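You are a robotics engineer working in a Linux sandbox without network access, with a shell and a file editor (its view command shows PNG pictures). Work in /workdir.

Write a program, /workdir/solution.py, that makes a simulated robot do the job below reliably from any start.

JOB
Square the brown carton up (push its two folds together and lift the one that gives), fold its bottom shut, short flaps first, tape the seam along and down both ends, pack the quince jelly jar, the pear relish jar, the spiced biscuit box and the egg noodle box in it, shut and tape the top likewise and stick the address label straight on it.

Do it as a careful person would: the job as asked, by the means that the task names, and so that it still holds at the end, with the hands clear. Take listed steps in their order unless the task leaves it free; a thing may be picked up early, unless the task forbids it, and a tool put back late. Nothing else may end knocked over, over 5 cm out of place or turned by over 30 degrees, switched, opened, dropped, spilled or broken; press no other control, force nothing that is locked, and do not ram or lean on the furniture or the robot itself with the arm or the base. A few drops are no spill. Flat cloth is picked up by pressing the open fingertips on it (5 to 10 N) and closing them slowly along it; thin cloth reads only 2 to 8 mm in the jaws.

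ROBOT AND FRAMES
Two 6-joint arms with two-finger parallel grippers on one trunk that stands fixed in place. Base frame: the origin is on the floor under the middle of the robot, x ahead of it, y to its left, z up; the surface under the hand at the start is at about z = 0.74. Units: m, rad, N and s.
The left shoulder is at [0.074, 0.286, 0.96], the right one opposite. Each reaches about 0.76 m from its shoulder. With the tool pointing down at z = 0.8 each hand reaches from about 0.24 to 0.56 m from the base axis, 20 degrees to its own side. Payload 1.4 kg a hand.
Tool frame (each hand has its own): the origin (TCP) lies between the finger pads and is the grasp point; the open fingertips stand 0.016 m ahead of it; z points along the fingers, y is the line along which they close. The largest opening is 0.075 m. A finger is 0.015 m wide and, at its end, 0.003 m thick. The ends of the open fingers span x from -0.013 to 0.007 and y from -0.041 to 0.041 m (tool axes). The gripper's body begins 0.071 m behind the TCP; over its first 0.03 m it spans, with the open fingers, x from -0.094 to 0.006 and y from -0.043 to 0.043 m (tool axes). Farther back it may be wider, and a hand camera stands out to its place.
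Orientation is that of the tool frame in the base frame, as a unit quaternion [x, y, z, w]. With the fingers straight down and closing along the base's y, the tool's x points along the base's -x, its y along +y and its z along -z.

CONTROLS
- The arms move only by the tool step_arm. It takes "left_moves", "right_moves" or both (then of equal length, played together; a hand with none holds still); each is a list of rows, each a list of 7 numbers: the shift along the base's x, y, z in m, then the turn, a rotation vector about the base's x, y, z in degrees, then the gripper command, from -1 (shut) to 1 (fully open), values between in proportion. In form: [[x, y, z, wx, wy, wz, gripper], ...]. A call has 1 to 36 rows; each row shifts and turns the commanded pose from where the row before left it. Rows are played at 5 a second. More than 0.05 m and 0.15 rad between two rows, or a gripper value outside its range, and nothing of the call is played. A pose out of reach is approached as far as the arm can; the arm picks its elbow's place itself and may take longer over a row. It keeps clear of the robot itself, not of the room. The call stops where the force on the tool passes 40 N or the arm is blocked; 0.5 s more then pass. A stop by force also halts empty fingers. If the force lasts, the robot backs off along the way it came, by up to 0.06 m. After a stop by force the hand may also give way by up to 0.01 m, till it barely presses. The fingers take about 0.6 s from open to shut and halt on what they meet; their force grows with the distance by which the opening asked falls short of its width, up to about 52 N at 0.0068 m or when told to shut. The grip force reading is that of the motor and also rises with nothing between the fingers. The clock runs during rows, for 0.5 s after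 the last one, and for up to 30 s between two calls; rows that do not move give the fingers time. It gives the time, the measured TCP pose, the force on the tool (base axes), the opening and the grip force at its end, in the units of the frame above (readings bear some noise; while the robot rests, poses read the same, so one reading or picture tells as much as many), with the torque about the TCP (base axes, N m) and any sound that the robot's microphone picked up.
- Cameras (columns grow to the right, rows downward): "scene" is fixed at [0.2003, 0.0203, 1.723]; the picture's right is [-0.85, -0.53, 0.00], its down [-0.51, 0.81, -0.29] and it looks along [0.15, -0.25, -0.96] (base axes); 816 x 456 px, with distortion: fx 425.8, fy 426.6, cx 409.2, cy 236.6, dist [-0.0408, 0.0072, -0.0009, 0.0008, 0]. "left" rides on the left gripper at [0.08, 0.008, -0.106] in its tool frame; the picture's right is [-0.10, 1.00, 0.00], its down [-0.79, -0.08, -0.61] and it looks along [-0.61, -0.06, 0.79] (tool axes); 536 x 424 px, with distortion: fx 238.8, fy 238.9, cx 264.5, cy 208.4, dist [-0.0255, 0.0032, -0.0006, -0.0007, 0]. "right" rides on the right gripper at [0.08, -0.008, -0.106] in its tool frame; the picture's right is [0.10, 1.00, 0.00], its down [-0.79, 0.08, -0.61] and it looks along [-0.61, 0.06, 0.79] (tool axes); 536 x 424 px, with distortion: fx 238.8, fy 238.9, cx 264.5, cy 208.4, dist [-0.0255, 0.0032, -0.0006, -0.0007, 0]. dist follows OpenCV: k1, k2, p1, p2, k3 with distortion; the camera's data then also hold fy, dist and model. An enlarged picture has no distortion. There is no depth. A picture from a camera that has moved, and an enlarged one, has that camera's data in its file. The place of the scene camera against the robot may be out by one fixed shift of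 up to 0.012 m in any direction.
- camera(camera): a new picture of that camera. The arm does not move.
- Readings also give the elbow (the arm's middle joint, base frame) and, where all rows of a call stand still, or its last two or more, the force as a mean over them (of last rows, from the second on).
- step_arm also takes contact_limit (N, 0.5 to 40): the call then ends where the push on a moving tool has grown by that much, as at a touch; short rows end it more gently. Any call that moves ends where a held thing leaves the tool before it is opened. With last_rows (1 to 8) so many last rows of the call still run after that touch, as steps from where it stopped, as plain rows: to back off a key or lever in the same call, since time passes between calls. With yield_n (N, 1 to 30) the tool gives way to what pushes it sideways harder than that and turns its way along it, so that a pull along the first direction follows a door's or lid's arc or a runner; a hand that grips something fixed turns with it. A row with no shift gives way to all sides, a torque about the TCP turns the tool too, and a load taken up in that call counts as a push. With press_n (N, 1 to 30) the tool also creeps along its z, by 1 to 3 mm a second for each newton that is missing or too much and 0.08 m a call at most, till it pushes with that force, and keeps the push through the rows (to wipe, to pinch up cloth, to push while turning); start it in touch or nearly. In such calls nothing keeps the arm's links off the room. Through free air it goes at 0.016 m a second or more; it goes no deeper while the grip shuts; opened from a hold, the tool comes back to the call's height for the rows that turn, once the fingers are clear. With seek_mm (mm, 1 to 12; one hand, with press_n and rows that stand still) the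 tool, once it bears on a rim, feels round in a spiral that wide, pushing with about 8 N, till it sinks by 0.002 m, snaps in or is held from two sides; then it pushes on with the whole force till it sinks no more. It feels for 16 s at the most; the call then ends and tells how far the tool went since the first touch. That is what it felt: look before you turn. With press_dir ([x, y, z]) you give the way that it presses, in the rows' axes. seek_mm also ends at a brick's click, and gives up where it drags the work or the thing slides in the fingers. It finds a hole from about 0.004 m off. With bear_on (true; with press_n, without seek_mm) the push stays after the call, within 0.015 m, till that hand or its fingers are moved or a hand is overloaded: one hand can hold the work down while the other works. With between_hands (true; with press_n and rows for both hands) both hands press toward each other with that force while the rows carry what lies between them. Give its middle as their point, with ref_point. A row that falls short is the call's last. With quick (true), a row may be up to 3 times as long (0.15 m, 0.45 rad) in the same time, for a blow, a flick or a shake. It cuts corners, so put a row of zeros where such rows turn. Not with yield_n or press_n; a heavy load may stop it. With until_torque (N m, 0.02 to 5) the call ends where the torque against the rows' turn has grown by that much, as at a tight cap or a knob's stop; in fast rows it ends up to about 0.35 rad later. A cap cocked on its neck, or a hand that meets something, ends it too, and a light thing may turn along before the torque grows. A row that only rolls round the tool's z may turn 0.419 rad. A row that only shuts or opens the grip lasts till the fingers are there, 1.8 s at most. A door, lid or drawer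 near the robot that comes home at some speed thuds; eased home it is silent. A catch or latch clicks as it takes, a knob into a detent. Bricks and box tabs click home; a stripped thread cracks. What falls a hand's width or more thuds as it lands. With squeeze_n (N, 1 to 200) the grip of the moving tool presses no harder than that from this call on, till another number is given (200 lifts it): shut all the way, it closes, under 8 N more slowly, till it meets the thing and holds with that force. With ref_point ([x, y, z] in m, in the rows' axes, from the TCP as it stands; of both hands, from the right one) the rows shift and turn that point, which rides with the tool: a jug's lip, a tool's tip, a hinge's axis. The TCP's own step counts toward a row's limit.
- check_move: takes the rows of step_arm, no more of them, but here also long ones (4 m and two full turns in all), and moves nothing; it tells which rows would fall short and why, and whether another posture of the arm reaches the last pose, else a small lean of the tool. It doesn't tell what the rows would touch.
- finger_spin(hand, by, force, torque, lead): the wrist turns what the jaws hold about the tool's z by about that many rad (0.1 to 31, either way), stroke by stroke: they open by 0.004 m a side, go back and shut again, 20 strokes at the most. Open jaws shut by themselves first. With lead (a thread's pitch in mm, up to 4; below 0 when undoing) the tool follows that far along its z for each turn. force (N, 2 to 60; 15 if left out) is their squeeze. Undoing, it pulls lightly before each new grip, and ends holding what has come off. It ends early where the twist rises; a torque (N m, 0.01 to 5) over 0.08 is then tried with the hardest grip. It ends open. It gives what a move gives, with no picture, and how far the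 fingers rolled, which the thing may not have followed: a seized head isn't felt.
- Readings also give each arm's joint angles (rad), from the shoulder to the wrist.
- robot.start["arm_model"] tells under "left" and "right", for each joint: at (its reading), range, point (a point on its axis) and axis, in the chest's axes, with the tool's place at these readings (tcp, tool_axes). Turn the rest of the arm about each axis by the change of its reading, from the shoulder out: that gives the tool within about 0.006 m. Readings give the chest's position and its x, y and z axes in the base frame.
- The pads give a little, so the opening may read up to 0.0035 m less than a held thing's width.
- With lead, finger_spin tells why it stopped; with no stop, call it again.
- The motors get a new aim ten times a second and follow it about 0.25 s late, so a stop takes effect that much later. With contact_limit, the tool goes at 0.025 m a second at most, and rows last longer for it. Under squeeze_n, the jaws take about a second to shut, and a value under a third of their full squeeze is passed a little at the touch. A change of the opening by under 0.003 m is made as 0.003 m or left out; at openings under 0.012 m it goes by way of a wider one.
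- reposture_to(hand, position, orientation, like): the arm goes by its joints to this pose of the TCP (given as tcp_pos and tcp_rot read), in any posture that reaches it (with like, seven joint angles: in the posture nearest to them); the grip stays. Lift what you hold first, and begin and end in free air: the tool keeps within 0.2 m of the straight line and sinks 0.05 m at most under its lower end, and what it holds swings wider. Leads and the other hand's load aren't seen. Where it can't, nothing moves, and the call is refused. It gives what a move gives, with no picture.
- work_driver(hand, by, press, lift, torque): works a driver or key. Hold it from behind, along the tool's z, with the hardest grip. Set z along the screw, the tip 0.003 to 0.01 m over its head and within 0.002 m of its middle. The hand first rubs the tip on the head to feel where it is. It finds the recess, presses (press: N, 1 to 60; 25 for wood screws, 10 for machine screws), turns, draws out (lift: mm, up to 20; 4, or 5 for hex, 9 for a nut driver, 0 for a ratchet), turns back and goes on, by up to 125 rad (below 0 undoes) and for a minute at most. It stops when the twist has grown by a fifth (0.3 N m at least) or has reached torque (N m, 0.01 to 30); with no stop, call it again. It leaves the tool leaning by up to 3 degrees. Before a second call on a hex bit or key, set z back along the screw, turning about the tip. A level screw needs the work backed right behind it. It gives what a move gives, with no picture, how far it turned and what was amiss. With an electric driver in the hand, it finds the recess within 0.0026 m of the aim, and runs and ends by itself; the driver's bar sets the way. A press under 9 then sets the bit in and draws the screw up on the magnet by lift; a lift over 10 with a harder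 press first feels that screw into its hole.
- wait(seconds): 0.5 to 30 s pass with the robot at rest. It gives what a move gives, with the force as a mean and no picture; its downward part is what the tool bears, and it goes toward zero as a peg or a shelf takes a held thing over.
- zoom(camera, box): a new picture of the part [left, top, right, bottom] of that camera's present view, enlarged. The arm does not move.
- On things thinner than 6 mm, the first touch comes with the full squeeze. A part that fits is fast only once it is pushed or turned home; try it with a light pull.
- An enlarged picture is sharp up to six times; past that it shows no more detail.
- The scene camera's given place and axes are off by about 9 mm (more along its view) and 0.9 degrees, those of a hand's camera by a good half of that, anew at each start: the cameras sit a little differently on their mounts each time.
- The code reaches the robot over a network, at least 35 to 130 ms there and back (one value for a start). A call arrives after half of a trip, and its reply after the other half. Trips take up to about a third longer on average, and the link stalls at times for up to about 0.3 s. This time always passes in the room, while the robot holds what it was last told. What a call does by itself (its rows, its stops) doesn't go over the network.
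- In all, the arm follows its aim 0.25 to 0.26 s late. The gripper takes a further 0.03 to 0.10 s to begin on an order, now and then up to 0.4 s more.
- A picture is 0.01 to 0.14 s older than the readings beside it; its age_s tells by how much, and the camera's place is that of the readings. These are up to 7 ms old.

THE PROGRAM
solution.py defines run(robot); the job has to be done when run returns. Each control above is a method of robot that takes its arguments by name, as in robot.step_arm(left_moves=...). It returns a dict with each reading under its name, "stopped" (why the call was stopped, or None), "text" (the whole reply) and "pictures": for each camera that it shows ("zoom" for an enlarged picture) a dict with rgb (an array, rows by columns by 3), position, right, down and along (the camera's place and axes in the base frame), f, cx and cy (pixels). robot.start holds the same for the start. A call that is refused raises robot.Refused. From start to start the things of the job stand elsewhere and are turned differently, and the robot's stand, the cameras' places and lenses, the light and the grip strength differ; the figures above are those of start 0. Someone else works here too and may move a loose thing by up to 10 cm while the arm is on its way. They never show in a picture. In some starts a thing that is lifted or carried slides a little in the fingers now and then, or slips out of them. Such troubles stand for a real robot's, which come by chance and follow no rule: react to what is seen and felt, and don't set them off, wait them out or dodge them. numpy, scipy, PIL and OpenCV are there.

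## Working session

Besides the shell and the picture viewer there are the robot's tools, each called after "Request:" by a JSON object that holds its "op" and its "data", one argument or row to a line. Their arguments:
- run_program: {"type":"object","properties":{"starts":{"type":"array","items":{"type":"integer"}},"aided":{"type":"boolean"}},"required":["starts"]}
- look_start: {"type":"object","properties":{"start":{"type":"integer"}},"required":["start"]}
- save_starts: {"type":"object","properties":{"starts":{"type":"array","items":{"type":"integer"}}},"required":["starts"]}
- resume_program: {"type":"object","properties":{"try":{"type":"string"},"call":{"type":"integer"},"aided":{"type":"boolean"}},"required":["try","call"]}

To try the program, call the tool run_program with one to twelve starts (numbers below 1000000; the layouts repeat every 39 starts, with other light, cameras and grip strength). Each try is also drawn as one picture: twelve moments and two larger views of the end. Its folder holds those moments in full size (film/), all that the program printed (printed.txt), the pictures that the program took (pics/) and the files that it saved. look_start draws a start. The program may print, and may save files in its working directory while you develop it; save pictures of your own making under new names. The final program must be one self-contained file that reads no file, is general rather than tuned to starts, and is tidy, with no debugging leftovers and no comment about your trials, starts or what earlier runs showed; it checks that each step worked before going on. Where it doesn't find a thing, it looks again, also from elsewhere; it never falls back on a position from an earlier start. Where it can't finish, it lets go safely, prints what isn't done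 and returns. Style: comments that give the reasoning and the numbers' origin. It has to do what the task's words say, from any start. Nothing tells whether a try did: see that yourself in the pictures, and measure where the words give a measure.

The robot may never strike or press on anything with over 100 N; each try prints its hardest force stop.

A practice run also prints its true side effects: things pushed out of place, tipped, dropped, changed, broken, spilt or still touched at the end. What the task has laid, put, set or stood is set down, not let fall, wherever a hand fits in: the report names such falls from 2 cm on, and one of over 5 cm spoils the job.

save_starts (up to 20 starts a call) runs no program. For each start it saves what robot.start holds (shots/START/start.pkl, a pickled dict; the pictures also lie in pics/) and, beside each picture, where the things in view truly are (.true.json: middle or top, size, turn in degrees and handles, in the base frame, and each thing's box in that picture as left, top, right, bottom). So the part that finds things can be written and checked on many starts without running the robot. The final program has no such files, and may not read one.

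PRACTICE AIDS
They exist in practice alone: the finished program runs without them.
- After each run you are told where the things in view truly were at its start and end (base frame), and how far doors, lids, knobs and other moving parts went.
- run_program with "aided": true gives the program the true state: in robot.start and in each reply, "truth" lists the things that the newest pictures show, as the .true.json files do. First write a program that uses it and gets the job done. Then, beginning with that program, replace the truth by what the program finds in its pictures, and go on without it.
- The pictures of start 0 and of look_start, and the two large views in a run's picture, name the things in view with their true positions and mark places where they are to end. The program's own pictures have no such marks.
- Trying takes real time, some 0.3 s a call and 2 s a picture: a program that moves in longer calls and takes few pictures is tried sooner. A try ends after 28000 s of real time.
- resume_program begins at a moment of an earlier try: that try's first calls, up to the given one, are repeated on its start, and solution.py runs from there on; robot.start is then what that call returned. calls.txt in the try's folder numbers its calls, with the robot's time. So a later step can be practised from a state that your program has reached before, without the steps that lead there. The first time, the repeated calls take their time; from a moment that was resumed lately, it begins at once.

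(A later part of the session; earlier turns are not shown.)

```bash
cd /workdir && sed -n 1,205p src/j_tape.py
```

```text
# ---------------------------------------------------------------- picking up and setting down

def lost_load(arm):
    return arm.load and abs(arm.width - arm.girth) > 0.006


def check_load(arm):
    if lost_load(arm):
        raise Trouble(f"{arm.load.name} has slipped")


def close_on(shop, arm, thing, grip, width, squeeze):
    """Shut a hand on a thing that is so wide, with a grip (the tool's pose in its frame); False if the thing has moved."""
    rig = shop.rig

    def hand(back=0.0):
        return thing.pose @ grip @ Pose(-back * Z)

    shop.go(arm, hand(0.055), grip=min(WIDEST, width + 0.026))
    if not shop.find(thing, arm):
        return False
    if norm(arm.pose.p - hand().p) > 0.07:
        shop.go(arm, hand(0.055))
    rig.move(arm, hand(0.03), step=0.015)
    rig.settle(arm)
    rig.move(arm, hand(), step=0.01)
    rig.settle(arm)
    # Shut at full speed, a finger that meets the thing first would strike it.
    rig.move(arm, arm.target, grip=width - 0.004, rows=7, squeeze_n=squeeze)
    rig.move(arm, arm.target, grip=0, rows=3)
    shop.note("grip", thing.pose.p)
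    return True


def open_from(shop, arm, thing, width):
    shop.rig.move(arm, arm.target, grip=min(WIDEST, width + 0.026), rows=5)
    shop.rig.move(arm, arm.target @ Pose(-0.055 * Z), step=0.015)
    shop.find(thing, arm)


def pick_up(shop, arm, thing, grip, width, squeeze, lift, twist=0):
    """Grip a thing and lift it; False if that has to be tried anew.

    The hand may come turned by twist about the upright, as the jaws turn a light thing square to them."""
    twisted = Pose(R=rot(Z, twist)) @ grip
    if not close_on(shop, arm, thing, twisted, width, squeeze):
        return False
    if abs(arm.width - width) >= 0.006:
        open_from(shop, arm, thing, width)
        return False
    # The jaws centre it and turn it square to them; the hand's other errors stay.
    hand = thing.pose @ twisted
    arm.carry(thing, grip.inv() + (arm.pose.inv() @ hand.p) * (1, 0, 1))
    arm.source, arm.girth, thing.pose = hand @ grip.inv(), arm.width, None
    shop.rig.move(arm, arm.target, rows=2)
    shop.rig.move(arm, arm.target + lift * Z, step=0.012)
    check_load(arm)
    return True


def set_down(shop, arm, pose, above=0.05):
    """Lower the held thing onto its place, let that take the weight, and let go."""
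    rig, thing, tool = shop.rig, arm.load, pose @ arm.hold.inv()
    shop.go(arm, tool + above * Z)
    check_load(arm)
    rig.settle(arm)
    rig.move(arm, tool + 0.01 * Z, step=0.015)
    rig.move(arm, tool, step=0.004)
    arm.carry(None)
    thing.pose, thing.floor = pose, pose.p[2]
    rig.play({arm: [arm.goal] * 3})
    arm.grip = arm.width - 0.004
    shop.note("down", thing.pose.p)
    rig.move(arm, tool, grip=min(WIDEST, arm.width + 0.024), rows=7)
    rig.move(arm, tool @ Pose(-0.055 * Z), step=0.015)


# ---------------------------------------------------------------- the tape gun
# Only with the tool's x toward the roller can the wrist lean the gun as far as the work needs.
# The wrist does not roll far enough to take it so as it lies, so it is turned on its board first.

HANDLE = 0.024
WORKING = Pose((-0.057, -0.0175, 0.027), axes(-Z, x=X))
TURNING = [Pose((-0.08, -0.0175, 0.027), rot(Y, -tilt) @ axes(-Z, x=-X)) for tilt in (0, 15, 30)]


def grasp_stations(pose, grip):
    return [(pose @ grip, 0.05), (pose @ grip @ Pose(-0.055 * Z), 0.05), (pose @ grip + 0.03 * Z, 0.05)]


def swing_gun(shop):
    """A gun that has fallen out of reach is swung about its heavy roll, till its handle points at the robot.

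    To get there, the hand leans across the handle, as little as it can, and holds it by its edges."""
    right, gun, width = shop.right, shop.gun, 0.032
    to_go = wrap(bearing(right, gun.pose.p) - gun.place[2])

    def swung(by):
        return gun.pose @ Pose(R=rot(Z, by))

    def stations(grip, by):
        return [(gun.pose @ grip, width + 0.026, *gun.shapes[1:]),
                *((swung(angle) @ grip @ Pose(-back * Z), width + 0.026) for angle, back in ((0, 0.055), (by, 0), (by, 0.055)))]

    boxes, options = shop.all(gun, shop.gun_board), []
    for across in (0, 15, 25, 33, 40):
        for along, askew, tilt, roll, most in itertools.product((-0.06, -0.08, -0.13), (0, 20, -20), range(-45, 46, 15), (0, 180), (60, 35)):
            grip = Pose((along, -0.0175, 0.03), rot(X, math.copysign(across, to_go)) @ lean(askew, tilt, roll))
            by = float(np.clip(to_go, -most, most))
            options.append(((grip, by), stations(grip, by)))
        if shop.rank(right, options, boxes)[0] > 0.6:
            break
    grip, by = shop.choose(right, options, boxes)
    log('SWING', round(by), across, grip.p[0], grip.R[:, 2].round(2), grip.R[:, 1].round(2))
    if close_on(shop, right, gun, grip, width, 20):
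        shop.rig.move(right, *(swung(angle) @ grip for angle in steps(0, by, 6)), step=0.012)
        gun.pose = swung(by)
        shop.note("swung", gun.pose.p)
        open_from(shop, right, gun, width)


def shift_gun(shop, places, then=()):
    """Lay the gun on the best of the places, where the grips then will be within reach."""
    right, gun, boxes = shop.right, shop.gun, shop.all(shop.gun, shop.gun_board)
    grips = [grip for grip in [*TURNING, WORKING] if shop.rank(right, [(grip, grasp_stations(gun.pose, grip))], boxes)[0] > 0]
    if not grips:
        return swing_gun(shop)
    grip, place = shop.choose(right, [((grip, place), grasp_stations(gun.pose, grip) + [station for each in (grip, *then)
                                                                                      for station in grasp_stations(place, each)])
                                      for grip in grips for place in places], boxes)
    if pick_up(shop, right, gun, grip, HANDLE, 200, 0.025):
        set_down(shop, right, place, 0.025)


def take_gun(shop):
    right, gun, board = shop.right, shop.gun, shop.gun_board.pose
    if right.load:
        return
    shop.find(gun, right)
    shop.gun_home = shop.gun_home or gun.pose
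    for _ in range(6):
        if gun.floor < BOARD or min(right.room(inverse(1, pose)) for pose, _ in grasp_stations(gun.pose, WORKING)) < 0.05:
            shift_gun(shop, [level(*(board @ (along * Y))[:2], yaw, BOARD) @ Pose(-vec(*HUB, 0))
                             for yaw in range(20, 76, 5) for along in (-0.06, -0.03, 0, 0.03, 0.06)], [WORKING])
        elif pick_up(shop, right, gun, WORKING, HANDLE, 200, 0.055):
            return
    raise Trouble("the right hand does not get hold of the tape gun")


def lay_gun_down(shop):
    if shop.right.load:
        set_down(shop, shop.right, shop.right.source)


def return_gun(shop):
    for _ in range(4):
        shop.find(shop.gun, shop.right)
        off = shop.gun_home.inv() @ shop.gun.pose
        if norm(off.p) < 0.02 and abs(heading(off.R[:, 0])) < 12:
            return
        shift_gun(shop, [shop.gun_home])
    raise Trouble("the tape gun is not back in its place")


# ---------------------------------------------------------------- taping
# A station of the roller is its x and z in the rim's frame, how far the gun leans from level
# toward the right, and the force along x and z. Tape sticks where the roller presses with 3 N
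# or more; it rips as it comes off the roll, and snaps on the blade as the gun is lifted away.

ON_TOP, ON_END = SHEET / 2 + 0.01, LONG + SHEET + 0.01
TOP_LEAN, END_LEAN = 60, 116


def gun_hand(shop, x, z, tilt):
    return shop.carton.pose @ Pose((x, 0, z), rot(Y, tilt) @ rot(X, 90)) @ Pose(-ROLLER) @ shop.right.hold.inv()


def roll(shop, *stations):
    """Take the roller from the first station through the others; True if tape came off."""
    right, rows = shop.right, []
    for start, end in zip(np.array(stations), np.array(stations[1:])):
        count = max(2, (np.abs(end - start) / (0.008, 0.008, 5, 2, 2)).max())
        rows += [start + share * (end - start) for share in steps(0, 1, 1 / count)]
    shop.rig.play({right: [right.solve(gun_hand(shop, *row[:3])) for row in rows]},
                  {right: [(right.hold @ ROLLER, shop.carton.pose.R @ vec(row[3], 0, row[4])) for row in rows]})
    log('ROLL', np.round(stations[-1], 3), (shop.carton.pose.inv() @ (right.pose @ right.hold @ ROLLER)).round(3), (right.felt(right.hold @ ROLLER) @ shop.carton.pose.R).round(1))
    return "rip" in shop.rig.heard


def bring_gun(shop, x, z, tilt):
    """Hold the roller at a station, and look how the gun lies in the jaws."""
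    shop.go(shop.right, gun_hand(shop, x, z, tilt))
    check_load(shop.right)
    shop.see_held(shop.right)
    shop.rig.move(shop.right, gun_hand(shop, x, z, tilt), rows=2)
    shop.rig.settle(shop.right)


def cut(shop, x, tilt):
    roll(shop, (x, ON_TOP, tilt, 0, -7), (x, ON_TOP, tilt, 0, 0), (x, ON_TOP + 0.02, tilt, 0, 0))
    shop.rig.move(shop.right, gun_hand(shop, x, 0.08, tilt), gun_hand(shop, x + 0.12, 0.11, tilt), step=0.016)
```

```bash
cd /workdir && cat tools/lg.sh; cat runs/058_start6/printed.txt | head -60; echo ------; cat runs/058_start8/printed.txt | head -60
```

```text
#!/bin/bash
# lg.sh run start [from-pattern] : compact log
f=/workdir/runs/$1_start$2/log.txt
awk -v p="${3:-.}" '$0 ~ p {on=1} on' $f | grep -v '^  File\|^    [a-z~^]\|^  *[~^]\|^Trace\|^$' | sed -E 's/ [a-z]*t[f]=-?[0-3]( |$)/ /g; s/ [a-z]*t[f]=-?[0-3]( |$)/ /g; s/ [bflr]bf=-?[01]( |$)/ /g; s/ [bflr]bf=-?[01]( |$)/ /g; s/ [br]w=[0-9]+//g; s/folds=\[0, 0, 0, 0\] //; s/  +/ /g; s/\[ /[/g' | cut -c1-${W:-200}
staged [ 0.05 -0.06] [ 0.502 -0.598 28.386] 0.74
  recovered
dropped at row 10 from [ 0.448 -0.487  0.878] tilt 43 (taken at [ 0.424 -0.511] 43) [  0.487  -0.514 101.152] 0.748
take_gun: stopped in row 7 (right hand): the held thing left the tool; the commanded pose is now the measured one
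  recovered
staged [ 0.08 -0.11] [ 0.511 -0.645 14.977] 0.74
  recovered
dropped at row 8 from [ 0.444 -0.491  0.861] tilt 33 (taken at [ 0.427 -0.509] 43) [ 0.514 -0.535 78.55 ] 0.748
take_gun: stopped in row 7 (right hand): the held thing left the tool; the commanded pose is now the measured one
take_gun: stopped in row 7 (right hand): the held thing left the tool; the commanded pose is now the measured one
take_gun: the right hand cannot reach [ 0.52 -0.59  0.82]
take_gun: the right hand cannot reach [ 0.52 -0.59  0.82]
take_gun: stopped in row 7 (right hand): the held thing left the tool; the commanded pose is now the measured one
  recovered
returned True
call 680 t=842
------
staged [ 0.03 -0.07] [ 0.49  -0.732 24.36 ] 0.74
take_gun: stopped in row 6 (right hand): the held thing left the tool; the commanded pose is now the measured one
  recovered
dropped at row 5 from [ 0.444 -0.604  0.835] tilt 17 (taken at [ 0.436 -0.626] 31) [ 0.459 -0.617 49.761] 0.748
take_gun: stopped in row 7 (right hand): the held thing left the tool; the commanded pose is now the measured one
  recovered
staging: the right hand has no room to work
take_gun: the right hand cannot reach [ 0.43 -0.68  0.82]
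take_gun: stopped in row 15 (right hand): the force on the tool passed its limit at 40 N (the readings are from after the stop); the commanded pose is now the measured one
  recovered
dropped at row 9 from [ 0.447 -0.584  0.869] tilt 35 (taken at [ 0.461 -0.624] 38) [ 0.457 -0.591 48.233] 0.748
  recovered
returned True
call 518 t=701
```

```bash
cd /workdir && W=170 tools/lg.sh 058 6 'dropped at row 8' | head -120
```

```text
(no output)
```

```bash
cd /workdir && cat src/b_rig.py
```

```text
# ---------------------------------------------------------------- driving the arms
# Each joint is a spring between its aim and its reading, with dry friction. These figures
# follow from how far the readings trail the aims under known loads. Leading the aim by
# torque / stiffness makes a hand rest where it is wanted and push with a chosen force.

STIFFNESS = vec(80, 80, 80, 10, 10, 10)  # N m / rad
FRICTION = vec(0.35, 0.75, 0.55, 0.06, 0.065, 0.047)  # N m
FLEX = np.radians([0.05, 0.05, 0.08, 0.45, 0.45, 0.45])  # rad / N m, beyond what the motors read
PLAY = math.radians(0.26)  # slack of the first joint; weight takes up that of the others
WIDEST = 0.075


class Arm:
    """One arm. Poses and joint angles are true ones unless their name says read or aim."""

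    def __init__(self, name):
        self.name, self.side = name, 1 if name == "right" else -1
        self.offset = np.zeros(6)  # true minus read joint angles, found by calibrate()
        self.mount = None  # the hand camera in tool axes
        self.carry(None)
        self.lead, self.trim, self.slack = np.zeros(6), np.zeros(6), 0.0
        self.aim = self.goal = self.grip = None
        self.source = self.girth = None  # where its load was picked up, and how wide it read
        self.pinch = None  # the flap that it holds, and the tool's pose in that flap's frame

    def carry(self, thing, hold=None):
        """Note what the hand holds, and that thing's frame in tool axes."""
        self.load, self.hold = thing, hold
        self.carried = [(hold @ thing.middle, -thing.weight * Z)] if thing else []
        self.held = placed(hold, thing.balls) if thing else np.zeros((0, 4))

    def take_reading(self, reply):
        self.read = np.delete(np.array(reply[self.name + "_joint angles"], float), 2)
        self.read_pose = Pose(reply[self.name + "_tcp_pos"],
                              Rotation.from_quat(reply[self.name + "_tcp_rot"]).as_matrix())
        self.width = reply[self.name + "_gripper_width"]

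    def sag(self, q):
        weight = own_weight(self.side, q) + joint_torques(self.side, q, self.carried)
        return FLEX * weight + vec(self.slack, 0, 0, 0, 0, 0)

    @property
    def q(self):
        return self.read + self.offset + self.sag(self.read) - FLEX * self.strain()

    @property
    def pose(self):
        return forward(self.side, self.q)

    @property
    def tip(self):
        return self.pose @ TIP

    @property
    def target(self):
        return forward(self.side, self.goal)

    def forget_aim(self):
        """After a stop the robot aims at where it stood, from where a load has since sunk."""
        self.aim = forward(self.side, self.read - joint_torques(self.side, self.read, self.carried) / STIFFNESS)
        self.lead, self.trim, self.push = np.zeros(6), np.zeros(6), np.zeros(6)
        self.goal, self.force, self.adrift = self.q, None, True
        self.grip = 0 if self.load or self.width < 0.006 else self.width

    def room(self, q):
        """How far (rad) the nearest joint is from its end."""
        if q is None:
            return -9.0
        return min((q - self.offset - RANGE[:, 0]).min(), (RANGE[:, 1] - q + self.offset).min())

    def solve(self, pose):
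        q = inverse(self.side, pose)
        if self.room(q) < -0.03:
            raise Trouble(f"the {self.name} hand cannot reach {np.round(pose.p, 2)}")
        return q

    def line(self, *poses, step=0.025, rows=1):
        """Joint angles, one set a row, along straight lines through the poses."""
        path, start = [], self.target
        for end in poses:
            count = math.ceil(max(rows, norm(end.p - start.p) / step, norm(rotvec(end.R @ start.R.T)) / (4 * step)))
            path += [self.solve(start.toward(end, k / count)) for k in range(1, count + 1)]
            start = end
        return path

    def aim_for(self, q, push):
        """The aim that brings the joints to q while they exert the torques push."""
        moved = q - self.goal
        self.lead = np.clip(self.lead + 8 * moved, -FRICTION / STIFFNESS, FRICTION / STIFFNESS)
        self.slack = float(np.clip(self.slack - moved[0], -PLAY, PLAY))
        self.trim *= np.exp(-np.abs(moved) / 0.15)  # what held in one posture fades in the next
        if push.any() and not self.load:
            # The robot takes an arm for blocked whose aim, with all its leads, is 0.1 m ahead of it.
            push = push * min(1, 0.07 / norm(forward(self.side, q + push / STIFFNESS).p - forward(self.side, q).p))
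        self.goal, self.push = q, push
        torques = push - joint_torques(self.side, q, self.carried)
        aim = q - self.offset - self.sag(q) + torques / STIFFNESS + FLEX * push + self.lead + self.trim
        return forward(self.side, np.clip(aim, RANGE[:, 0] + 0.004, RANGE[:, 1] - 0.004))

    def correct(self):
        """A joint that fell short gets more of a lead; one that overshot is led back."""
        error = self.goal - self.q
        error[np.abs(error) < 0.0006] = 0
        self.trim = np.clip(self.trim + error * (error * self.lead > 0), -0.04, 0.04)
        self.lead = np.where(error == 0, self.lead, np.sign(error) * FRICTION / STIFFNESS)

    def strain(self):
        """Torques that the joints exert on what the hand touches, from how far they trail."""
        aimed = inverse(self.side, self.aim)
        trail = np.zeros(6) if aimed is None else aimed - self.read - self.lead - self.trim
        return trail * STIFFNESS + joint_torques(self.side, self.read, self.carried)


class Rig:
    """The robot: plays paths of true joint angles and takes pictures with true camera poses."""

    def __init__(self, robot):
        self.robot = robot
        self.left, self.right = self.arms = Arm("left"), Arm("right")
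        for arm in self.arms:
            arm.take_reading(robot.start)
            arm.forget_aim()
            arm.adrift = False
            arm.mount = arm.read_pose.inv() @ View(robot.start["pictures"][arm.name]).pose
        self.lenses = {name: View(robot.start["pictures"][name]) for name in ("scene", "left", "right")}
        self.scene_error = Pose()
        self.heard = ""  # the sounds of the last path

    def play(self, paths, forces=None, grips=None, **options):
        """Play {arm: path} together.

        forces maps an arm to the (point in tool axes, force) that it exerts at the path's end,
        or to a list of these, one a row. grips maps an arm to its opening (m) at the end."""
        count = max(map(len, paths.values()))
        tracks = {}
        for arm, path in paths.items():
            force, push0, grip0 = (forces or {}).get(arm), arm.push, arm.grip
            arm.grip = (grips or {}).get(arm, grip0)
            tracks[arm] = [(arm.aim, grip0)]
            for k in range(count):
                q, share = path[min(k, len(path) - 1)], (k + 1) / count
                if isinstance(force, list):
                    push = joint_torques(arm.side, q, [force[min(k, len(force) - 1)]])
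                else:
                    push = (1 - share) * push0 + share * joint_torques(arm.side, q, [force] if force else [])
                tracks[arm].append((arm.aim_for(q, push), grip0 + share * (arm.grip - grip0)))
            arm.aim, arm.force = tracks[arm][-1][0], force[-1] if isinstance(force, list) else force
        rows, self.heard = {arm: [] for arm in paths}, ""
        for k in range(count):
            steps = {arm: (t[k + 1][0].p - t[k][0].p, rotvec(t[k + 1][0].R @ t[k][0].R.T))
                     for arm, t in tracks.items()}
            # A row may be 0.05 m and 0.15 rad long at the most.
            parts = max(1 + int(max(norm(shift) / 0.048, norm(spin) / 0.145)) for shift, spin in steps.values())
            for arm, (shift, spin) in steps.items():
                grip = min(1.0, max(-1.0, 2 * tracks[arm][k + 1][1] / WIDEST - 1))
                rows[arm] += [[*(shift / parts).tolist(), *np.degrees(spin / parts).tolist(), float(grip)]] * parts
        for first in range(0, len(next(iter(rows.values()))), 36):
            moves = {arm.name + "_moves": r[first:first + 36] for arm, r in rows.items()}
            reply = self.robot.step_arm(**moves, **options)
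            self.heard += str(reply.get("heard") or "")
            for arm in self.arms:
                arm.take_reading(reply)
            if reply["stopped"] or "out of reach" in reply["text"]:
                for arm in self.arms if reply["stopped"] else paths:
                    arm.forget_aim()
                raise Stopped(reply["stopped"] or "a pose was out of reach")

    def take_aim(self, arm):
        """Rows are steps from the robot's aim, which a stop leaves only roughly known. A move by the joints sets it anew."""
        try:
            reply = self.robot.reposture_to(hand=arm.name, position=arm.aim.p.tolist(), like=np.insert(arm.read, 2, 0).tolist(),
                                            orientation=Rotation.from_matrix(arm.aim.R).as_quat().tolist())
        except self.robot.Refused:
            return
        for each in self.arms:
            each.take_reading(reply)
        arm.adrift = False
        log('   AIM', arm.name, (arm.strain() / FRICTION).round(1), reply['text'][:100].replace('\n', ' '))

    def move(self, arm, *poses, force=None, grip=None, step=0.025, rows=1, **options):
        """Straight lines of one hand; force is exerted at the fingertips."""
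        self.play({arm: arm.line(*poses, step=step, rows=rows)}, None if force is None else {arm: (TIP, force)},
                  None if grip is None else {arm: grip}, **options)

    def settle(self, *arms, within=0.0012):
        """Work off what friction or a springy load has left between the goal and the hand."""
        for _ in range(3):
            off = [arm for arm in arms if norm(arm.pose.p - arm.target.p) > within]
            if not off:
                return
            for arm in off:
                arm.correct()
            self.play({arm: [arm.goal] * 2 for arm in off}, {arm: arm.force for arm in off})

    def aimed(self, view, arm):
        """The view with its camera's true pose and with the arms that may hide things in it."""
        view.pose = arm.pose @ arm.mount if arm else self.scene_error @ view.pose
        view.postures = [(each, each.q - each.offset, each.width) for each in self.arms]
        return view

    def preview(self, arm=None):
        """A camera as it stands now, to tell what a picture would take in."""
        return self.aimed(copy.copy(self.lenses[arm.name if arm else "scene"]), arm)

    def look(self, arm=None, box=None):
        """A picture by a hand's camera or, with no arm, the scene's; enlarged if box is given."""
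        name = arm.name if arm else "scene"
        if box is None:
            reply = self.robot.camera(camera=name)
        else:
            reply, name = self.robot.zoom(camera=name, box=[int(round(b)) for b in box]), "zoom"
        return self.aimed(View(reply["pictures"][name], arm), arm)


def rows_along(side, way, step=0.035):
    """Joint angles, one set a row, along way(share) from 0 to 1; eased at both ends."""
    probes = [forward(side, way(k / 8)) for k in range(9)]
    length = sum(max(norm(a.p - b.p), norm(rotvec(a.R @ b.R.T)) / 3.6) for a, b in zip(probes, probes[1:]))
    count = math.ceil(length / step) + 2
    speeds = np.minimum(1, np.minimum(np.arange(count) + 1, count - np.arange(count)) / 2.5)
    return [way(share) for share in np.cumsum(speeds) / speeds.sum()]


def joint_line(side, start, end, step=0.035):
    return rows_along(side, lambda share: start + (end - start) * share, step)


# ---------------------------------------------------------------- pictures

class View:
    """A picture with its camera's pose (x right, y down, z along) and lens."""

    def __init__(self, picture, arm=None):
        self.rgb, self.arm = np.ascontiguousarray(picture["rgb"]), arm
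        U, _, W = np.linalg.svd(np.column_stack([picture["right"], picture["down"], picture["along"]]))
        self.pose = Pose(picture["position"], U @ W)
        self.f = picture["f"]
        self.K = np.array([[self.f, 0, picture["cx"]], [0, picture.get("fy", self.f), picture["cy"]], [0, 0, 1]])
        self.dist = np.array(picture.get("dist", np.zeros(5)), float)
        self.size = self.rgb.shape[1::-1]
        self.postures = []
        if arm:
            self.q = arm.q - arm.offset

    def blockers(self):
        """Balls round the arms, grown to close the gaps between them."""
        balls = np.vstack([part for arm, q, width in self.postures for part in arm_balls(arm, q + arm.offset, width)])
        balls[:, 3] += 0.006
        return balls[np.linalg.norm(balls[:, :3] - self.pose.p, axis=1) > balls[:, 3] + 0.012]

    def project(self, points):
        """Pixels of base-frame points; far outside the picture for points that it cannot show."""
        c = (np.asarray(points, float) - self.pose.p) @ self.pose.R
        x, y = c[..., 0] / np.maximum(c[..., 2], 1e-3), c[..., 1] / np.maximum(c[..., 2], 1e-3)
        k1, k2, p1, p2, k3 = self.dist
        r2 = np.minimum(x * x + y * y, 3.0)  # the lens model holds within the field of view only
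        radial = 1 + r2 * (k1 + r2 * (k2 + r2 * k3))
        xc, yc = np.clip(x, -2, 2), np.clip(y, -2, 2)
        u = x * radial + 2 * p1 * xc * yc + p2 * (r2 + 2 * xc * xc)
        v = y * radial + 2 * p2 * xc * yc + p1 * (r2 + 2 * yc * yc)
        return np.stack([self.K[0, 0] * u + self.K[0, 2], self.K[1, 1] * v + self.K[1, 2]], -1)

    def sight(self, pixels):
        """Lines of sight through pixels in the camera's axes, with z = 1."""
        flat = cv2.undistortPoints(np.asarray(pixels, float).reshape(-1, 1, 2), self.K, self.dist).reshape(-1, 2)
        return np.column_stack([flat, np.ones(len(flat))])
```

```bash
cd /workdir && ls runs/058_start6; W=170 tools/lg.sh 058 6 | grep -v 'FIT\|fit' | tail -100
```

```text
calls.txt
ck_0036_63.8_survey.pkl
ck_0079_139.4_take_gun.pkl
ck_0089_151.6_lay_gun_down.pkl
ck_0157_243.1_take_gun.pkl
ck_0165_253.0_lay_gun_down.pkl
ck_0295_405.5_take_gun.pkl
ck_0305_417.3_lay_gun_down.pkl
ck_0378_514.9_take_gun.pkl
ck_0388_526.7_lay_gun_down.pkl
ck_0640_792.7_take_gun.pkl
ck_0650_804.1_lay_gun_down.pkl
ck_0678_836.9_return_gun.pkl
ck_0680_841.5_park_both.pkl
film
film.png
k0052_grip.jpg
k0061_down.jpg
k0077_grip.jpg
k0087_down.jpg
k0097_grip.jpg
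k0105_down.jpg
k0119_state.jpg
k0133_grip.jpg
k0141_down.jpg
k0155_grip.jpg
k0163_down.jpg
k0181_grip.jpg
k0185_predrop.jpg
k0194_state.jpg
k0209_trouble.jpg
k0218_fit.jpg
k0222_fit.jpg
k0251_grip.jpg
k0253_swung.jpg
k0269_grip.jpg
k0279_down.jpg
k0293_grip.jpg
k0303_down.jpg
k0320_grip.jpg
k0328_down.jpg
k0339_state.jpg
k0355_grip.jpg
k0365_down.jpg
k0376_grip.jpg
k0386_down.jpg
k0403_grip.jpg
k0407_predrop.jpg
k0416_state.jpg
k0431_trouble.jpg
k0440_fit.jpg
k0444_fit.jpg
k0472_trouble.jpg
k0481_fit.jpg
k0485_fit.jpg
k0504_trouble.jpg
k0510_fit.jpg
k0514_fit.jpg
k0533_trouble.jpg
k0543_fit.jpg
k0547_fit.jpg
k0575_trouble.jpg
k0588_fit.jpg
k0592_fit.jpg
k0621_grip.jpg
k0623_swung.jpg
k0638_grip.jpg
k0648_down.jpg
k0664_grip.jpg
k0674_down.jpg
log.txt
pics
printed.txt
solution.py
[421 559s] FIND the tape gun q=0.51 [0.514 -0.54 76.369] moved [1. -4. -3.] <close_on:2091>
[430 570s] STOP stopped in row 7 (right hand): the held thing left the tool; the commanded pose is now the measured one <close_on:2100 swing_gun:2186>
[430 570s] TROUBLE f grip is None else {arm: grip}, **options) | ^^^^^^^^^^^^^^^^^^^^^^^^^^^^^^^^^^^^^^^^^^^^^^^^^ | File "solution.py", line 346, in play | raise Stopped
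[431 570s] NOTE trouble l: F=[-0. -0. -0.] err=[0. 0. 0.] w=0.0750 r: F=[0. -0. -0.] err=[0. 0. 0.] w=0.0280 
[435 576s] AIM left [0. 0. 0. 0. -0. 0.] time_s: 575.7 left_tcp_pos: [0.1981, 0.4968, 1.0375] left_tcp_rot: [-0.458, 0.879, 0.061, 0.118] lef
[437 578s] AIM right [-0.3 -0.8 -0. -0. -0.6 -0.1] time_s: 577.8 left_tcp_pos: [0.198, 0.4966, 1.0396] left_tcp_rot: [-0.456, 0.879, 0.065, 0.122] left
[440 582s] SEE q=0.80 n=2 0s d=[-1. 0.] p=[0.421 -0.214 0.746] yaw=-90.3 skew=87.9 folds=[-5, 7, -8, -5] | <take_stock:2980>
[440 582s] choose l 1.40 #19/60 az=-75 tilt=45 x=[-0.2 0.7 -0.7] 0.0s <face:1429>
[444 587s] SEE q=0.74 n=3 0s d=[-1. 1.] p=[0.42 -0.213 0.747] yaw=-90.3 skew=87.1 folds=[-3, 9, -13, -4] | <take_stock:2983>
[446 587s] FIND the biscuit box q=0.78 [0.564 0.046 99.442] moved [-1. 0. 0.] <find_goods:2727>
[447 587s] choose l 1.40 #28/60 az=-17 tilt=30 x=[-0.8 0.3 -0.5] 0.0s <face:1429>
[450 591s] FIND the noodle box q=0.58 [0.549 0.152 97.026] moved [0. 0. 0.] <find_goods:2727>
[452 591s] FIND a jar q=0.51 [0.633 0.152 0. ] moved [1. 1. 0.] <find_goods:2727>
[454 591s] FIND a jar q=0.49 [0.646 0.058 0. ] moved [0. 0. 0.] <find_goods:2727>
[459 598s] FIND the tape gun q=0.34 [0.511 -0.536 79.811] moved [-4. 4. 3.] <take_gun:2210>
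[459 598s] choose r 1.05 #203/252 az=-80 tilt=30 x=[-0.1 0.9 -0.5] 0.0s <swing_gun:2184>
[459 598s] SWING -35 0 -0.13 [-0.47 -0.17 -0.87] [0.34 -0.94 0. ]
[462 604s] FIND the tape gun q=0.47 [0.51 -0.538 83.283] moved [-0. -2. 3.] <close_on:2091>
[471 615s] STOP stopped in row 7 (right hand): the held thing left the tool; the commanded pose is now the measured one <close_on:2100 swing_gun:2186>
[471 615s] TROUBLE f grip is None else {arm: grip}, **options) | ^^^^^^^^^^^^^^^^^^^^^^^^^^^^^^^^^^^^^^^^^^^^^^^^^ | File "solution.py", line 346, in play | raise Stopped
[472 615s] NOTE trouble l: F=[0. 0. -0.] err=[0. 0. 0.] w=0.0750 r: F=[0. -0. -0.] err=[0. 0. 0.] w=0.0283 
[476 620s] AIM left [-0.2 0. 0. 0. -0. 0. ] time_s: 620.4 left_tcp_pos: [0.1981, 0.4968, 1.0415] left_tcp_rot: [-0.458, 0.878, 0.063, 0.126] lef
[478 622s] AIM right [-0.5 -1.3 1.4 -1. -0.2 -1.5] time_s: 622.5 left_tcp_pos: [0.1959, 0.4994, 1.0375] left_tcp_rot: [-0.461, 0.877, 0.065, 0.117] lef
[481 626s] SEE q=0.78 n=2 0s d=[0. -0.] p=[0.42 -0.213 0.747] yaw=-90.1 skew=87.4 folds=[0, 5, -16, -4] | <take_stock:2980>
[481 626s] choose l 1.40 #19/60 az=-75 tilt=45 x=[-0.2 0.7 -0.7] 0.0s <face:1429>
[485 632s] SEE q=0.68 n=3 0s d=[-0. -1.] p=[0.42 -0.214 0.746] yaw=-89.9 skew=88.1 folds=[-2, 6, -17, -6] | <take_stock:2983>
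[487 632s] FIND the biscuit box q=0.75 [0.565 0.046 98.882] moved [0. 0. -1.] <find_goods:2727>
[488 632s] choose l 1.40 #28/60 az=-17 tilt=30 x=[-0.8 0.3 -0.5] 0.0s <face:1429>
[491 636s] FIND the noodle box q=0.57 [0.549 0.151 97.045] moved [-0. -0. 0.] <find_goods:2727>
[493 636s] FIND a jar q=0.54 [0.633 0.152 0. ] moved [-0. -0. 0.] <find_goods:2727>
[495 636s] FIND a jar q=0.49 [0.646 0.058 0. ] moved [-0. 1. 0.] <find_goods:2727>
[500 643s] FIND the tape gun q=0.34 [0.502 -0.534 85.366] moved [-8. 4. 2.] <take_gun:2210>
[500 643s] choose r 1.15 #38/252 az=-75 tilt=15 x=[-0.3 0.9 -0.3] 0.0s <swing_gun:2184>
[500 643s] SWING -60 0 -0.06 [-0.24 -0.09 -0.97] [0.34 -0.94 0. ]
[503 648s] FIND the tape gun q=0.37 [0.508 -0.536 93.518] moved [6. -2. 8.] <close_on:2091>
[503 648s] TROUBLE 62, in line | path += [self.solve(start.toward(end, k / count)) for k in range(1, count + 1)] | ~~~~~~~~~~^^^^^^^^^^^^^^^^^^^^^^^^^^^^^^ | File "soluti
[504 648s] NOTE trouble l: F=[-0.2 0.1 -0.4] err=[1. -1. 1.] w=0.0750 r: F=[-0.7 0.2 1.8] err=[1. 3. -2.] w=0.0571 
[510 657s] SEE q=0.82 n=2 0s d=[0. 0.] p=[0.42 -0.213 0.747] yaw=-90.3 skew=87.3 folds=[-1, 7, -17, -5] | <take_stock:2980>
[510 657s] choose l 1.40 #19/60 az=-75 tilt=45 x=[-0.2 0.7 -0.7] 0.0s <face:1429>
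[514 663s] SEE q=0.74 n=3 0s d=[-1. -1.] p=[0.419 -0.214 0.746] yaw=-90.0 skew=87.6 folds=[-1, 9, -18, -5] | <take_stock:2983>
[516 663s] FIND the biscuit box q=0.79 [0.565 0.046 99.09 ] moved [-0. 0. 0.] <find_goods:2727>
[517 663s] choose l 1.40 #28/60 az=-17 tilt=30 x=[-0.8 0.3 -0.5] 0.0s <face:1429>
[520 667s] FIND the noodle box q=0.54 [0.549 0.151 97.87 ] moved [-0. -0. 1.] <find_goods:2727>
[522 667s] FIND a jar q=0.53 [0.632 0.151 0. ] moved [-1. -1. 0.] <find_goods:2727>
[524 667s] FIND a jar q=0.49 [0.645 0.057 0. ] moved [-0. -1. 0.] <find_goods:2727>
[529 674s] FIND the tape gun q=0.32 [0.502 -0.534 85.16 ] moved [-6. 2. -8.] <take_gun:2210>
[529 674s] choose r 1.12 #38/252 az=-75 tilt=15 x=[-0.3 0.9 -0.3] 0.0s <swing_gun:2184>
[529 674s] SWING -60 0 -0.06 [-0.24 -0.09 -0.97] [0.34 -0.94 0. ]
[532 678s] FIND the tape gun q=0.35 [0.508 -0.536 94.359] moved [6. -2. 9.] <close_on:2091>
[532 678s] TROUBLE 62, in line | path += [self.solve(start.toward(end, k / count)) for k in range(1, count + 1)] | ~~~~~~~~~~^^^^^^^^^^^^^^^^^^^^^^^^^^^^^^ | File "soluti
[533 678s] NOTE trouble l: F=[-0.2 0.2 -0.8] err=[1. -1. 1.] w=0.0750 r: F=[-0.5 0.3 0.9] err=[2. 1. -0.] w=0.0591 
[539 688s] choose l 1.40 #31/60 az=-53 tilt=45 x=[-0.4 0.6 -0.7] 0.0s <face:1429>
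[543 694s] SEE q=0.50 n=5 1s d=[1. 0.] p=[0.42 -0.214 0.747] yaw=-90.1 skew=87.4 folds=[-2, 9, -20, -6] | <take_stock:2980>
[543 694s] choose l 1.40 #19/60 az=-75 tilt=45 x=[-0.2 0.7 -0.7] 0.0s <face:1429>
[547 696s] SEE q=0.72 n=3 0s d=[-2. 0.] p=[0.418 -0.214 0.746] yaw=-89.9 skew=87.5 folds=[-3, 9, -19, -5] | <take_stock:2983>
[549 696s] FIND the biscuit box q=0.79 [0.565 0.045 98.844] moved [0. -0. -0.] <find_goods:2727>
[550 696s] choose l 1.40 #28/60 az=-17 tilt=30 x=[-0.8 0.3 -0.5] 0.0s <face:1429>
[553 700s] FIND the noodle box q=0.58 [0.549 0.151 97.061] moved [-0. -0. -1.] <find_goods:2727>
[555 700s] FIND a jar q=0.52 [0.632 0.151 0. ] moved [0. 0. 0.] <find_goods:2727>
[557 700s] FIND a jar q=0.51 [0.646 0.057 0. ] moved [0. 0. 0.] <find_goods:2727>
[562 707s] FIND the tape gun q=0.33 [0.503 -0.535 84.419] moved [-5. 1. -10.] <take_gun:2210>
[562 707s] choose r 1.05 #35/252 az=-76 tilt=30 x=[-0.2 0.8 -0.5] 0.0s <swing_gun:2184>
[562 707s] SWING -35 0 -0.06 [-0.47 -0.17 -0.87] [0.34 -0.94 0. ]
[565 712s] FIND the tape gun q=0.53 [0.503 -0.537 84.4 ] moved [-0. -3. -0.] <close_on:2091>
[574 723s] STOP stopped in row 7 (right hand): the held thing left the tool; the commanded pose is now the measured one <close_on:2100 swing_gun:2186>
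[574 723s] TROUBLE f grip is None else {arm: grip}, **options) | ^^^^^^^^^^^^^^^^^^^^^^^^^^^^^^^^^^^^^^^^^^^^^^^^^ | File "solution.py", line 346, in play | raise Stopped
[575 723s] NOTE trouble l: F=[0. 0. -0.] err=[0. 0. 0.] w=0.0750 r: F=[0. -0. -0.] err=[0. 0. 0.] w=0.0274 
[579 728s] AIM left [-0.5 0. -0.3 0.4 -0. 0. ] time_s: 728.3 left_tcp_pos: [0.199, 0.4985, 1.0394] left_tcp_rot: [-0.458, 0.878, 0.065, 0.126] left
[581 731s] AIM right [-0.5 -0.9 -0.8 0.8 -0.6 -0.1] time_s: 730.6 left_tcp_pos: [0.1959, 0.4976, 1.0375] left_tcp_rot: [-0.46, 0.878, 0.062, 0.116] left
[584 734s] choose l 1.40 #31/60 az=-53 tilt=45 x=[-0.4 0.6 -0.7] 0.0s <face:1429>
[588 740s] SEE q=0.68 n=5 1s d=[1. -1.] p=[0.42 -0.214 0.747] yaw=-90.1 skew=87.3 folds=[-5, 9, -20, -5] | <take_stock:2980>
[588 740s] choose l 1.40 #19/60 az=-75 tilt=45 x=[-0.2 0.7 -0.7] 0.0s <face:1429>
[592 743s] SEE q=0.67 n=3 0s d=[-2. -0.] p=[0.417 -0.215 0.747] yaw=-89.7 skew=87.2 folds=[-4, 10, -22, -6] | <take_stock:2983>
[594 743s] FIND the biscuit box q=0.81 [0.565 0.045 98.543] moved [0. 0. -0.] <find_goods:2727>
[595 743s] choose l 1.40 #28/60 az=-17 tilt=30 x=[-0.8 0.3 -0.5] 0.0s <face:1429>
[598 746s] FIND the noodle box q=0.57 [0.549 0.152 98.029] moved [-0. 0. 1.] <find_goods:2727>
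[600 746s] FIND a jar q=0.51 [0.633 0.151 0. ] moved [0. 0. 0.] <find_goods:2727>
[602 746s] FIND a jar q=0.51 [0.646 0.057 0. ] moved [-0. -0. 0.] <find_goods:2727>
[607 753s] FIND the tape gun q=0.35 [0.496 -0.533 90.15 ] moved [-6. 4. 6.] <take_gun:2210>
[607 753s] choose r 1.21 #38/252 az=-70 tilt=15 x=[-0.3 0.9 -0.3] 0.0s <swing_gun:2184>
[607 753s] SWING -60 0 -0.06 [-0.24 -0.09 -0.97] [0.34 -0.94 0. ]
[610 758s] FIND the tape gun q=0.56 [0.498 -0.535 92.652] moved [1. -2. 3.] <close_on:2091>
[621 771s] NOTE grip l: F=[-0.1 0.3 -1.5] err=[2. -1. 2.] w=0.0750 r: F=[-1.3 -0.3 -0.3] err=[11. 0. 5.] w=0.0232 
[623 776s] NOTE swung l: F=[-0.1 0.3 -1.5] err=[2. -1. 2.] w=0.0750 r: F=[1.2 2.6 -0.8] err=[-6. -20. 6.] w=0.0218 
[627 779s] FIND the tape gun q=0.65 [0.473 -0.548 50.086] moved [-25. -13. 17.] <open_from:2109>
[630 781s] FIND the tape gun q=0.56 [0.474 -0.548 50.257] moved [1. 1. 0.] <close_on:2091>
[638 790s] NOTE grip l: F=[0. 0.5 -2.2] err=[2. -1. 3.] w=0.0750 r: F=[-0.7 0.1 1.8] err=[-2. 1. -5.] w=0.0218 
[640 793s] == ck take_gun
[640 793s] LOW 0
[648 800s] NOTE down l: F=[0. 0.5 -2.4] err=[2. -1. 3.] w=0.0750 r: F=[-0.1 0.2 -0.3] err=[-0. -2. 2.] w=0.0218 
[650 804s] == ck lay_gun_down
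[652 804s] FIND the tape gun q=0.57 [0.473 -0.551 48.001] moved [-1. -3. -2.] <return_gun:2228>
[652 804s] choose r 1.38 #0/4 az=0 tilt=0 x=[-0.7 -0.7 0. ] 0.0s <shift_gun:2199>
[656 813s] FIND the tape gun q=0.56 [0.476 -0.55 48.413] moved [3. 1. 0.] <close_on:2091>
[664 822s] NOTE grip l: F=[0.1 0.5 -2.5] err=[2. -1. 4.] w=0.0750 r: F=[-0.2 0.6 1.1] err=[0. 1. -3.] w=0.0218 
[666 824s] LOW 0.015
[674 833s] NOTE down l: F=[0.1 0.5 -2.5] err=[2. -1. 4.] w=0.0750 r: F=[0.4 0.2 2. ] err=[-3. -1. -7.] w=0.0218 
[678 837s] FIND the tape gun q=0.46 [0.498 -0.481 -4.316] moved [-13. 2. -1.] <return_gun:2228>
[678 837s] == ck return_gun
[680 842s] == ck park_both
```

```bash
cd /workdir && for s in 8 15 6 31 0 21 3 28; do echo "== $s"; W=230 tools/lg.sh 058 $s | grep -A2 'STOP\|SWING' | grep 'STOP\|SWING\|NOTE trouble' | sed -E 's/the commanded pose is now the measured one//; s/l: F=.* r: /r: /' ; done
```

```text
== 8
[121 197s] SWING -60 0 -0.08 [0.66 -0.24 -0.71] [0.34 0.94 0. ]
[133 213s] STOP stopped in row 6 (right hand): the held thing left the tool;  <close_on:2100 swing_gun:2186>
[134 213s] NOTE trouble r: F=[-0. 0. 0.] err=[0. 0. 0.] w=0.0314 
[155 241s] SWING -60 0 -0.13 [0.66 -0.24 -0.71] [0.34 0.94 0. ]
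[251 357s] SWING -60 0 -0.08 [0.66 -0.24 -0.71] [0.34 0.94 0. ]
[261 373s] STOP stopped in row 7 (right hand): the held thing left the tool;  <close_on:2100 swing_gun:2186>
[262 373s] NOTE trouble r: F=[0. 0. -0.] err=[0. 0. 0.] w=0.0272 
[343 480s] STOP stopped in row 15 (right hand): the force on the tool passed its limit at 40 N (the readings are from after the stop); the commanded pose is now the m <go:1389 close_on:2090>
[344 480s] NOTE trouble r: F=[0. -0. -0.] err=[0. 0. 0.] w=0.0496 
[394 541s] SWING -60 0 -0.08 [0.47 -0.17 -0.87] [0.34 0.94 0. ]
== 15
[123 200s] SWING -35 0 -0.08 [0.66 -0.24 -0.71] [0.34 0.94 0. ]
[222 319s] SWING -35 15 -0.06 [-0.5 -0.22 -0.84] [-0. -0.97 0.26]
[240 346s] SWING -60 25 -0.13 [0.24 -0.49 -0.84] [0.34 0.85 -0.4 ]
[338 489s] SWING -35 0 -0.08 [0.66 -0.24 -0.71] [0.34 0.94 0. ]
[441 610s] SWING -35 15 -0.06 [-0.24 -0.34 -0.91] [0.34 -0.91 0.24]
[453 629s] STOP stopped in row 7 (right hand): the held thing left the tool;  <close_on:2100 swing_gun:2186>
[454 629s] NOTE trouble r: F=[0. -0. -0.] err=[0. 0. 0.] w=0.0277 
[478 659s] SWING -35 25 -0.06 [0. -0.42 -0.91] [-0. -0.91 0.42]
[496 682s] SWING -60 0 -0.13 [0.47 -0.17 -0.87] [0.34 0.94 0. ]
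== 6
[196 281s] SWING -60 0 -0.06 [-0.24 -0.09 -0.97] [0.34 -0.94 0. ]
[208 298s] STOP stopped in row 7 (right hand): the held thing left the tool;  <close_on:2100 swing_gun:2186>
[209 298s] NOTE trouble r: F=[-0. 0. 0.] err=[0. 0. 0.] w=0.0277 
[237 326s] SWING -35 0 -0.06 [-0.26 0. -0.97] [-0. -1. 0.]
[418 553s] SWING -35 0 -0.06 [-0.47 -0.17 -0.87] [0.34 -0.94 0. ]
[430 570s] STOP stopped in row 7 (right hand): the held thing left the tool;  <close_on:2100 swing_gun:2186>
[431 570s] NOTE trouble r: F=[0. -0. -0.] err=[0. 0. 0.] w=0.0280 
[459 598s] SWING -35 0 -0.13 [-0.47 -0.17 -0.87] [0.34 -0.94 0. ]
[471 615s] STOP stopped in row 7 (right hand): the held thing left the tool;  <close_on:2100 swing_gun:2186>
[472 615s] NOTE trouble r: F=[0. -0. -0.] err=[0. 0. 0.] w=0.0283 
[500 643s] SWING -60 0 -0.06 [-0.24 -0.09 -0.97] [0.34 -0.94 0. ]
[529 674s] SWING -60 0 -0.06 [-0.24 -0.09 -0.97] [0.34 -0.94 0. ]
[562 707s] SWING -35 0 -0.06 [-0.47 -0.17 -0.87] [0.34 -0.94 0. ]
[574 723s] STOP stopped in row 7 (right hand): the held thing left the tool;  <close_on:2100 swing_gun:2186>
[575 723s] NOTE trouble r: F=[0. -0. -0.] err=[0. 0. 0.] w=0.0274 
[607 753s] SWING -60 0 -0.06 [-0.24 -0.09 -0.97] [0.34 -0.94 0. ]
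== 31
[200 288s] SWING -35 0 -0.08 [-0.24 -0.09 -0.97] [0.34 -0.94 0. ]
== 0
[124 202s] SWING -60 15 -0.13 [0.47 -0.39 -0.79] [0.34 0.91 -0.24]
[135 217s] STOP stopped in row 7 (right hand): the held thing left the tool;  <close_on:2100 swing_gun:2186>
[136 217s] NOTE trouble r: F=[0. -0. 0.] err=[0. 0. 0.] w=0.0276 
[163 246s] SWING -60 0 -0.13 [0.47 -0.17 -0.87] [0.34 0.94 0. ]
[250 353s] STOP stopped in row 5 (right hand): the held thing left the tool;  <pick_up:2127 take_gun:2216>
[316 441s] SWING -60 0 -0.13 [0.66 -0.24 -0.71] [0.34 0.94 0. ]
[416 561s] SWING -60 0 -0.13 [0.47 -0.17 -0.87] [0.34 0.94 0. ]
[426 577s] STOP stopped in row 7 (right hand): the held thing left the tool;  <close_on:2100 swing_gun:2186>
[427 577s] NOTE trouble r: F=[0. -0. -0.] err=[0. 0. 0.] w=0.0276 
== 21
[255 357s] SWING -60 25 -0.13 [0.24 -0.49 -0.84] [0.34 0.85 -0.4 ]
== 3
[277 404s] SWING -56 0 -0.13 [0.47 -0.17 -0.87] [0.34 0.94 0. ]
[287 418s] STOP stopped in row 7 (right hand): the held thing left the tool;  <close_on:2100 swing_gun:2186>
[288 418s] NOTE trouble r: F=[0. -0. -0.] err=[0. 0. 0.] w=0.0262 
[310 447s] SWING -48 0 -0.13 [0.47 -0.17 -0.87] [0.34 0.94 0. ]
[401 562s] SWING -35 0 -0.06 [-0.47 -0.17 -0.87] [0.34 -0.94 0. ]
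[413 578s] STOP stopped in row 7 (right hand): the held thing left the tool;  <close_on:2100 swing_gun:2186>
[414 578s] NOTE trouble r: F=[0. -0. -0.] err=[0. 0. 0.] w=0.0278 
[437 607s] SWING -60 0 -0.13 [-0.47 -0.17 -0.87] [0.34 -0.94 0. ]
== 28
[49 101s] STOP stopped in row 8 (right hand): the held thing left the tool;  <go:1389 set_down:2135>
[50 101s] NOTE trouble r: F=[0. -0. -0.] err=[0. 0. 0.] w=0.0000 
[201 290s] STOP stopped in row 5 (right hand): the held thing left the tool;  <pick_up:2127 take_gun:2216>
[266 382s] SWING -60 15 -0.13 [0.47 -0.39 -0.79] [0.34 0.91 -0.24]
[360 500s] SWING -35 0 -0.06 [-0.47 -0.17 -0.87] [0.34 -0.94 0. ]
[367 513s] STOP stopped in row 7 (right hand): the held thing left the tool;  <close_on:2100 swing_gun:2186>
[368 513s] NOTE trouble r: F=[-0. 0. 0.] err=[0. 0. 0.] w=0.0278 
[395 542s] SWING -35 0 -0.06 [-0.47 -0.17 -0.87] [0.34 -0.94 0. ]
```

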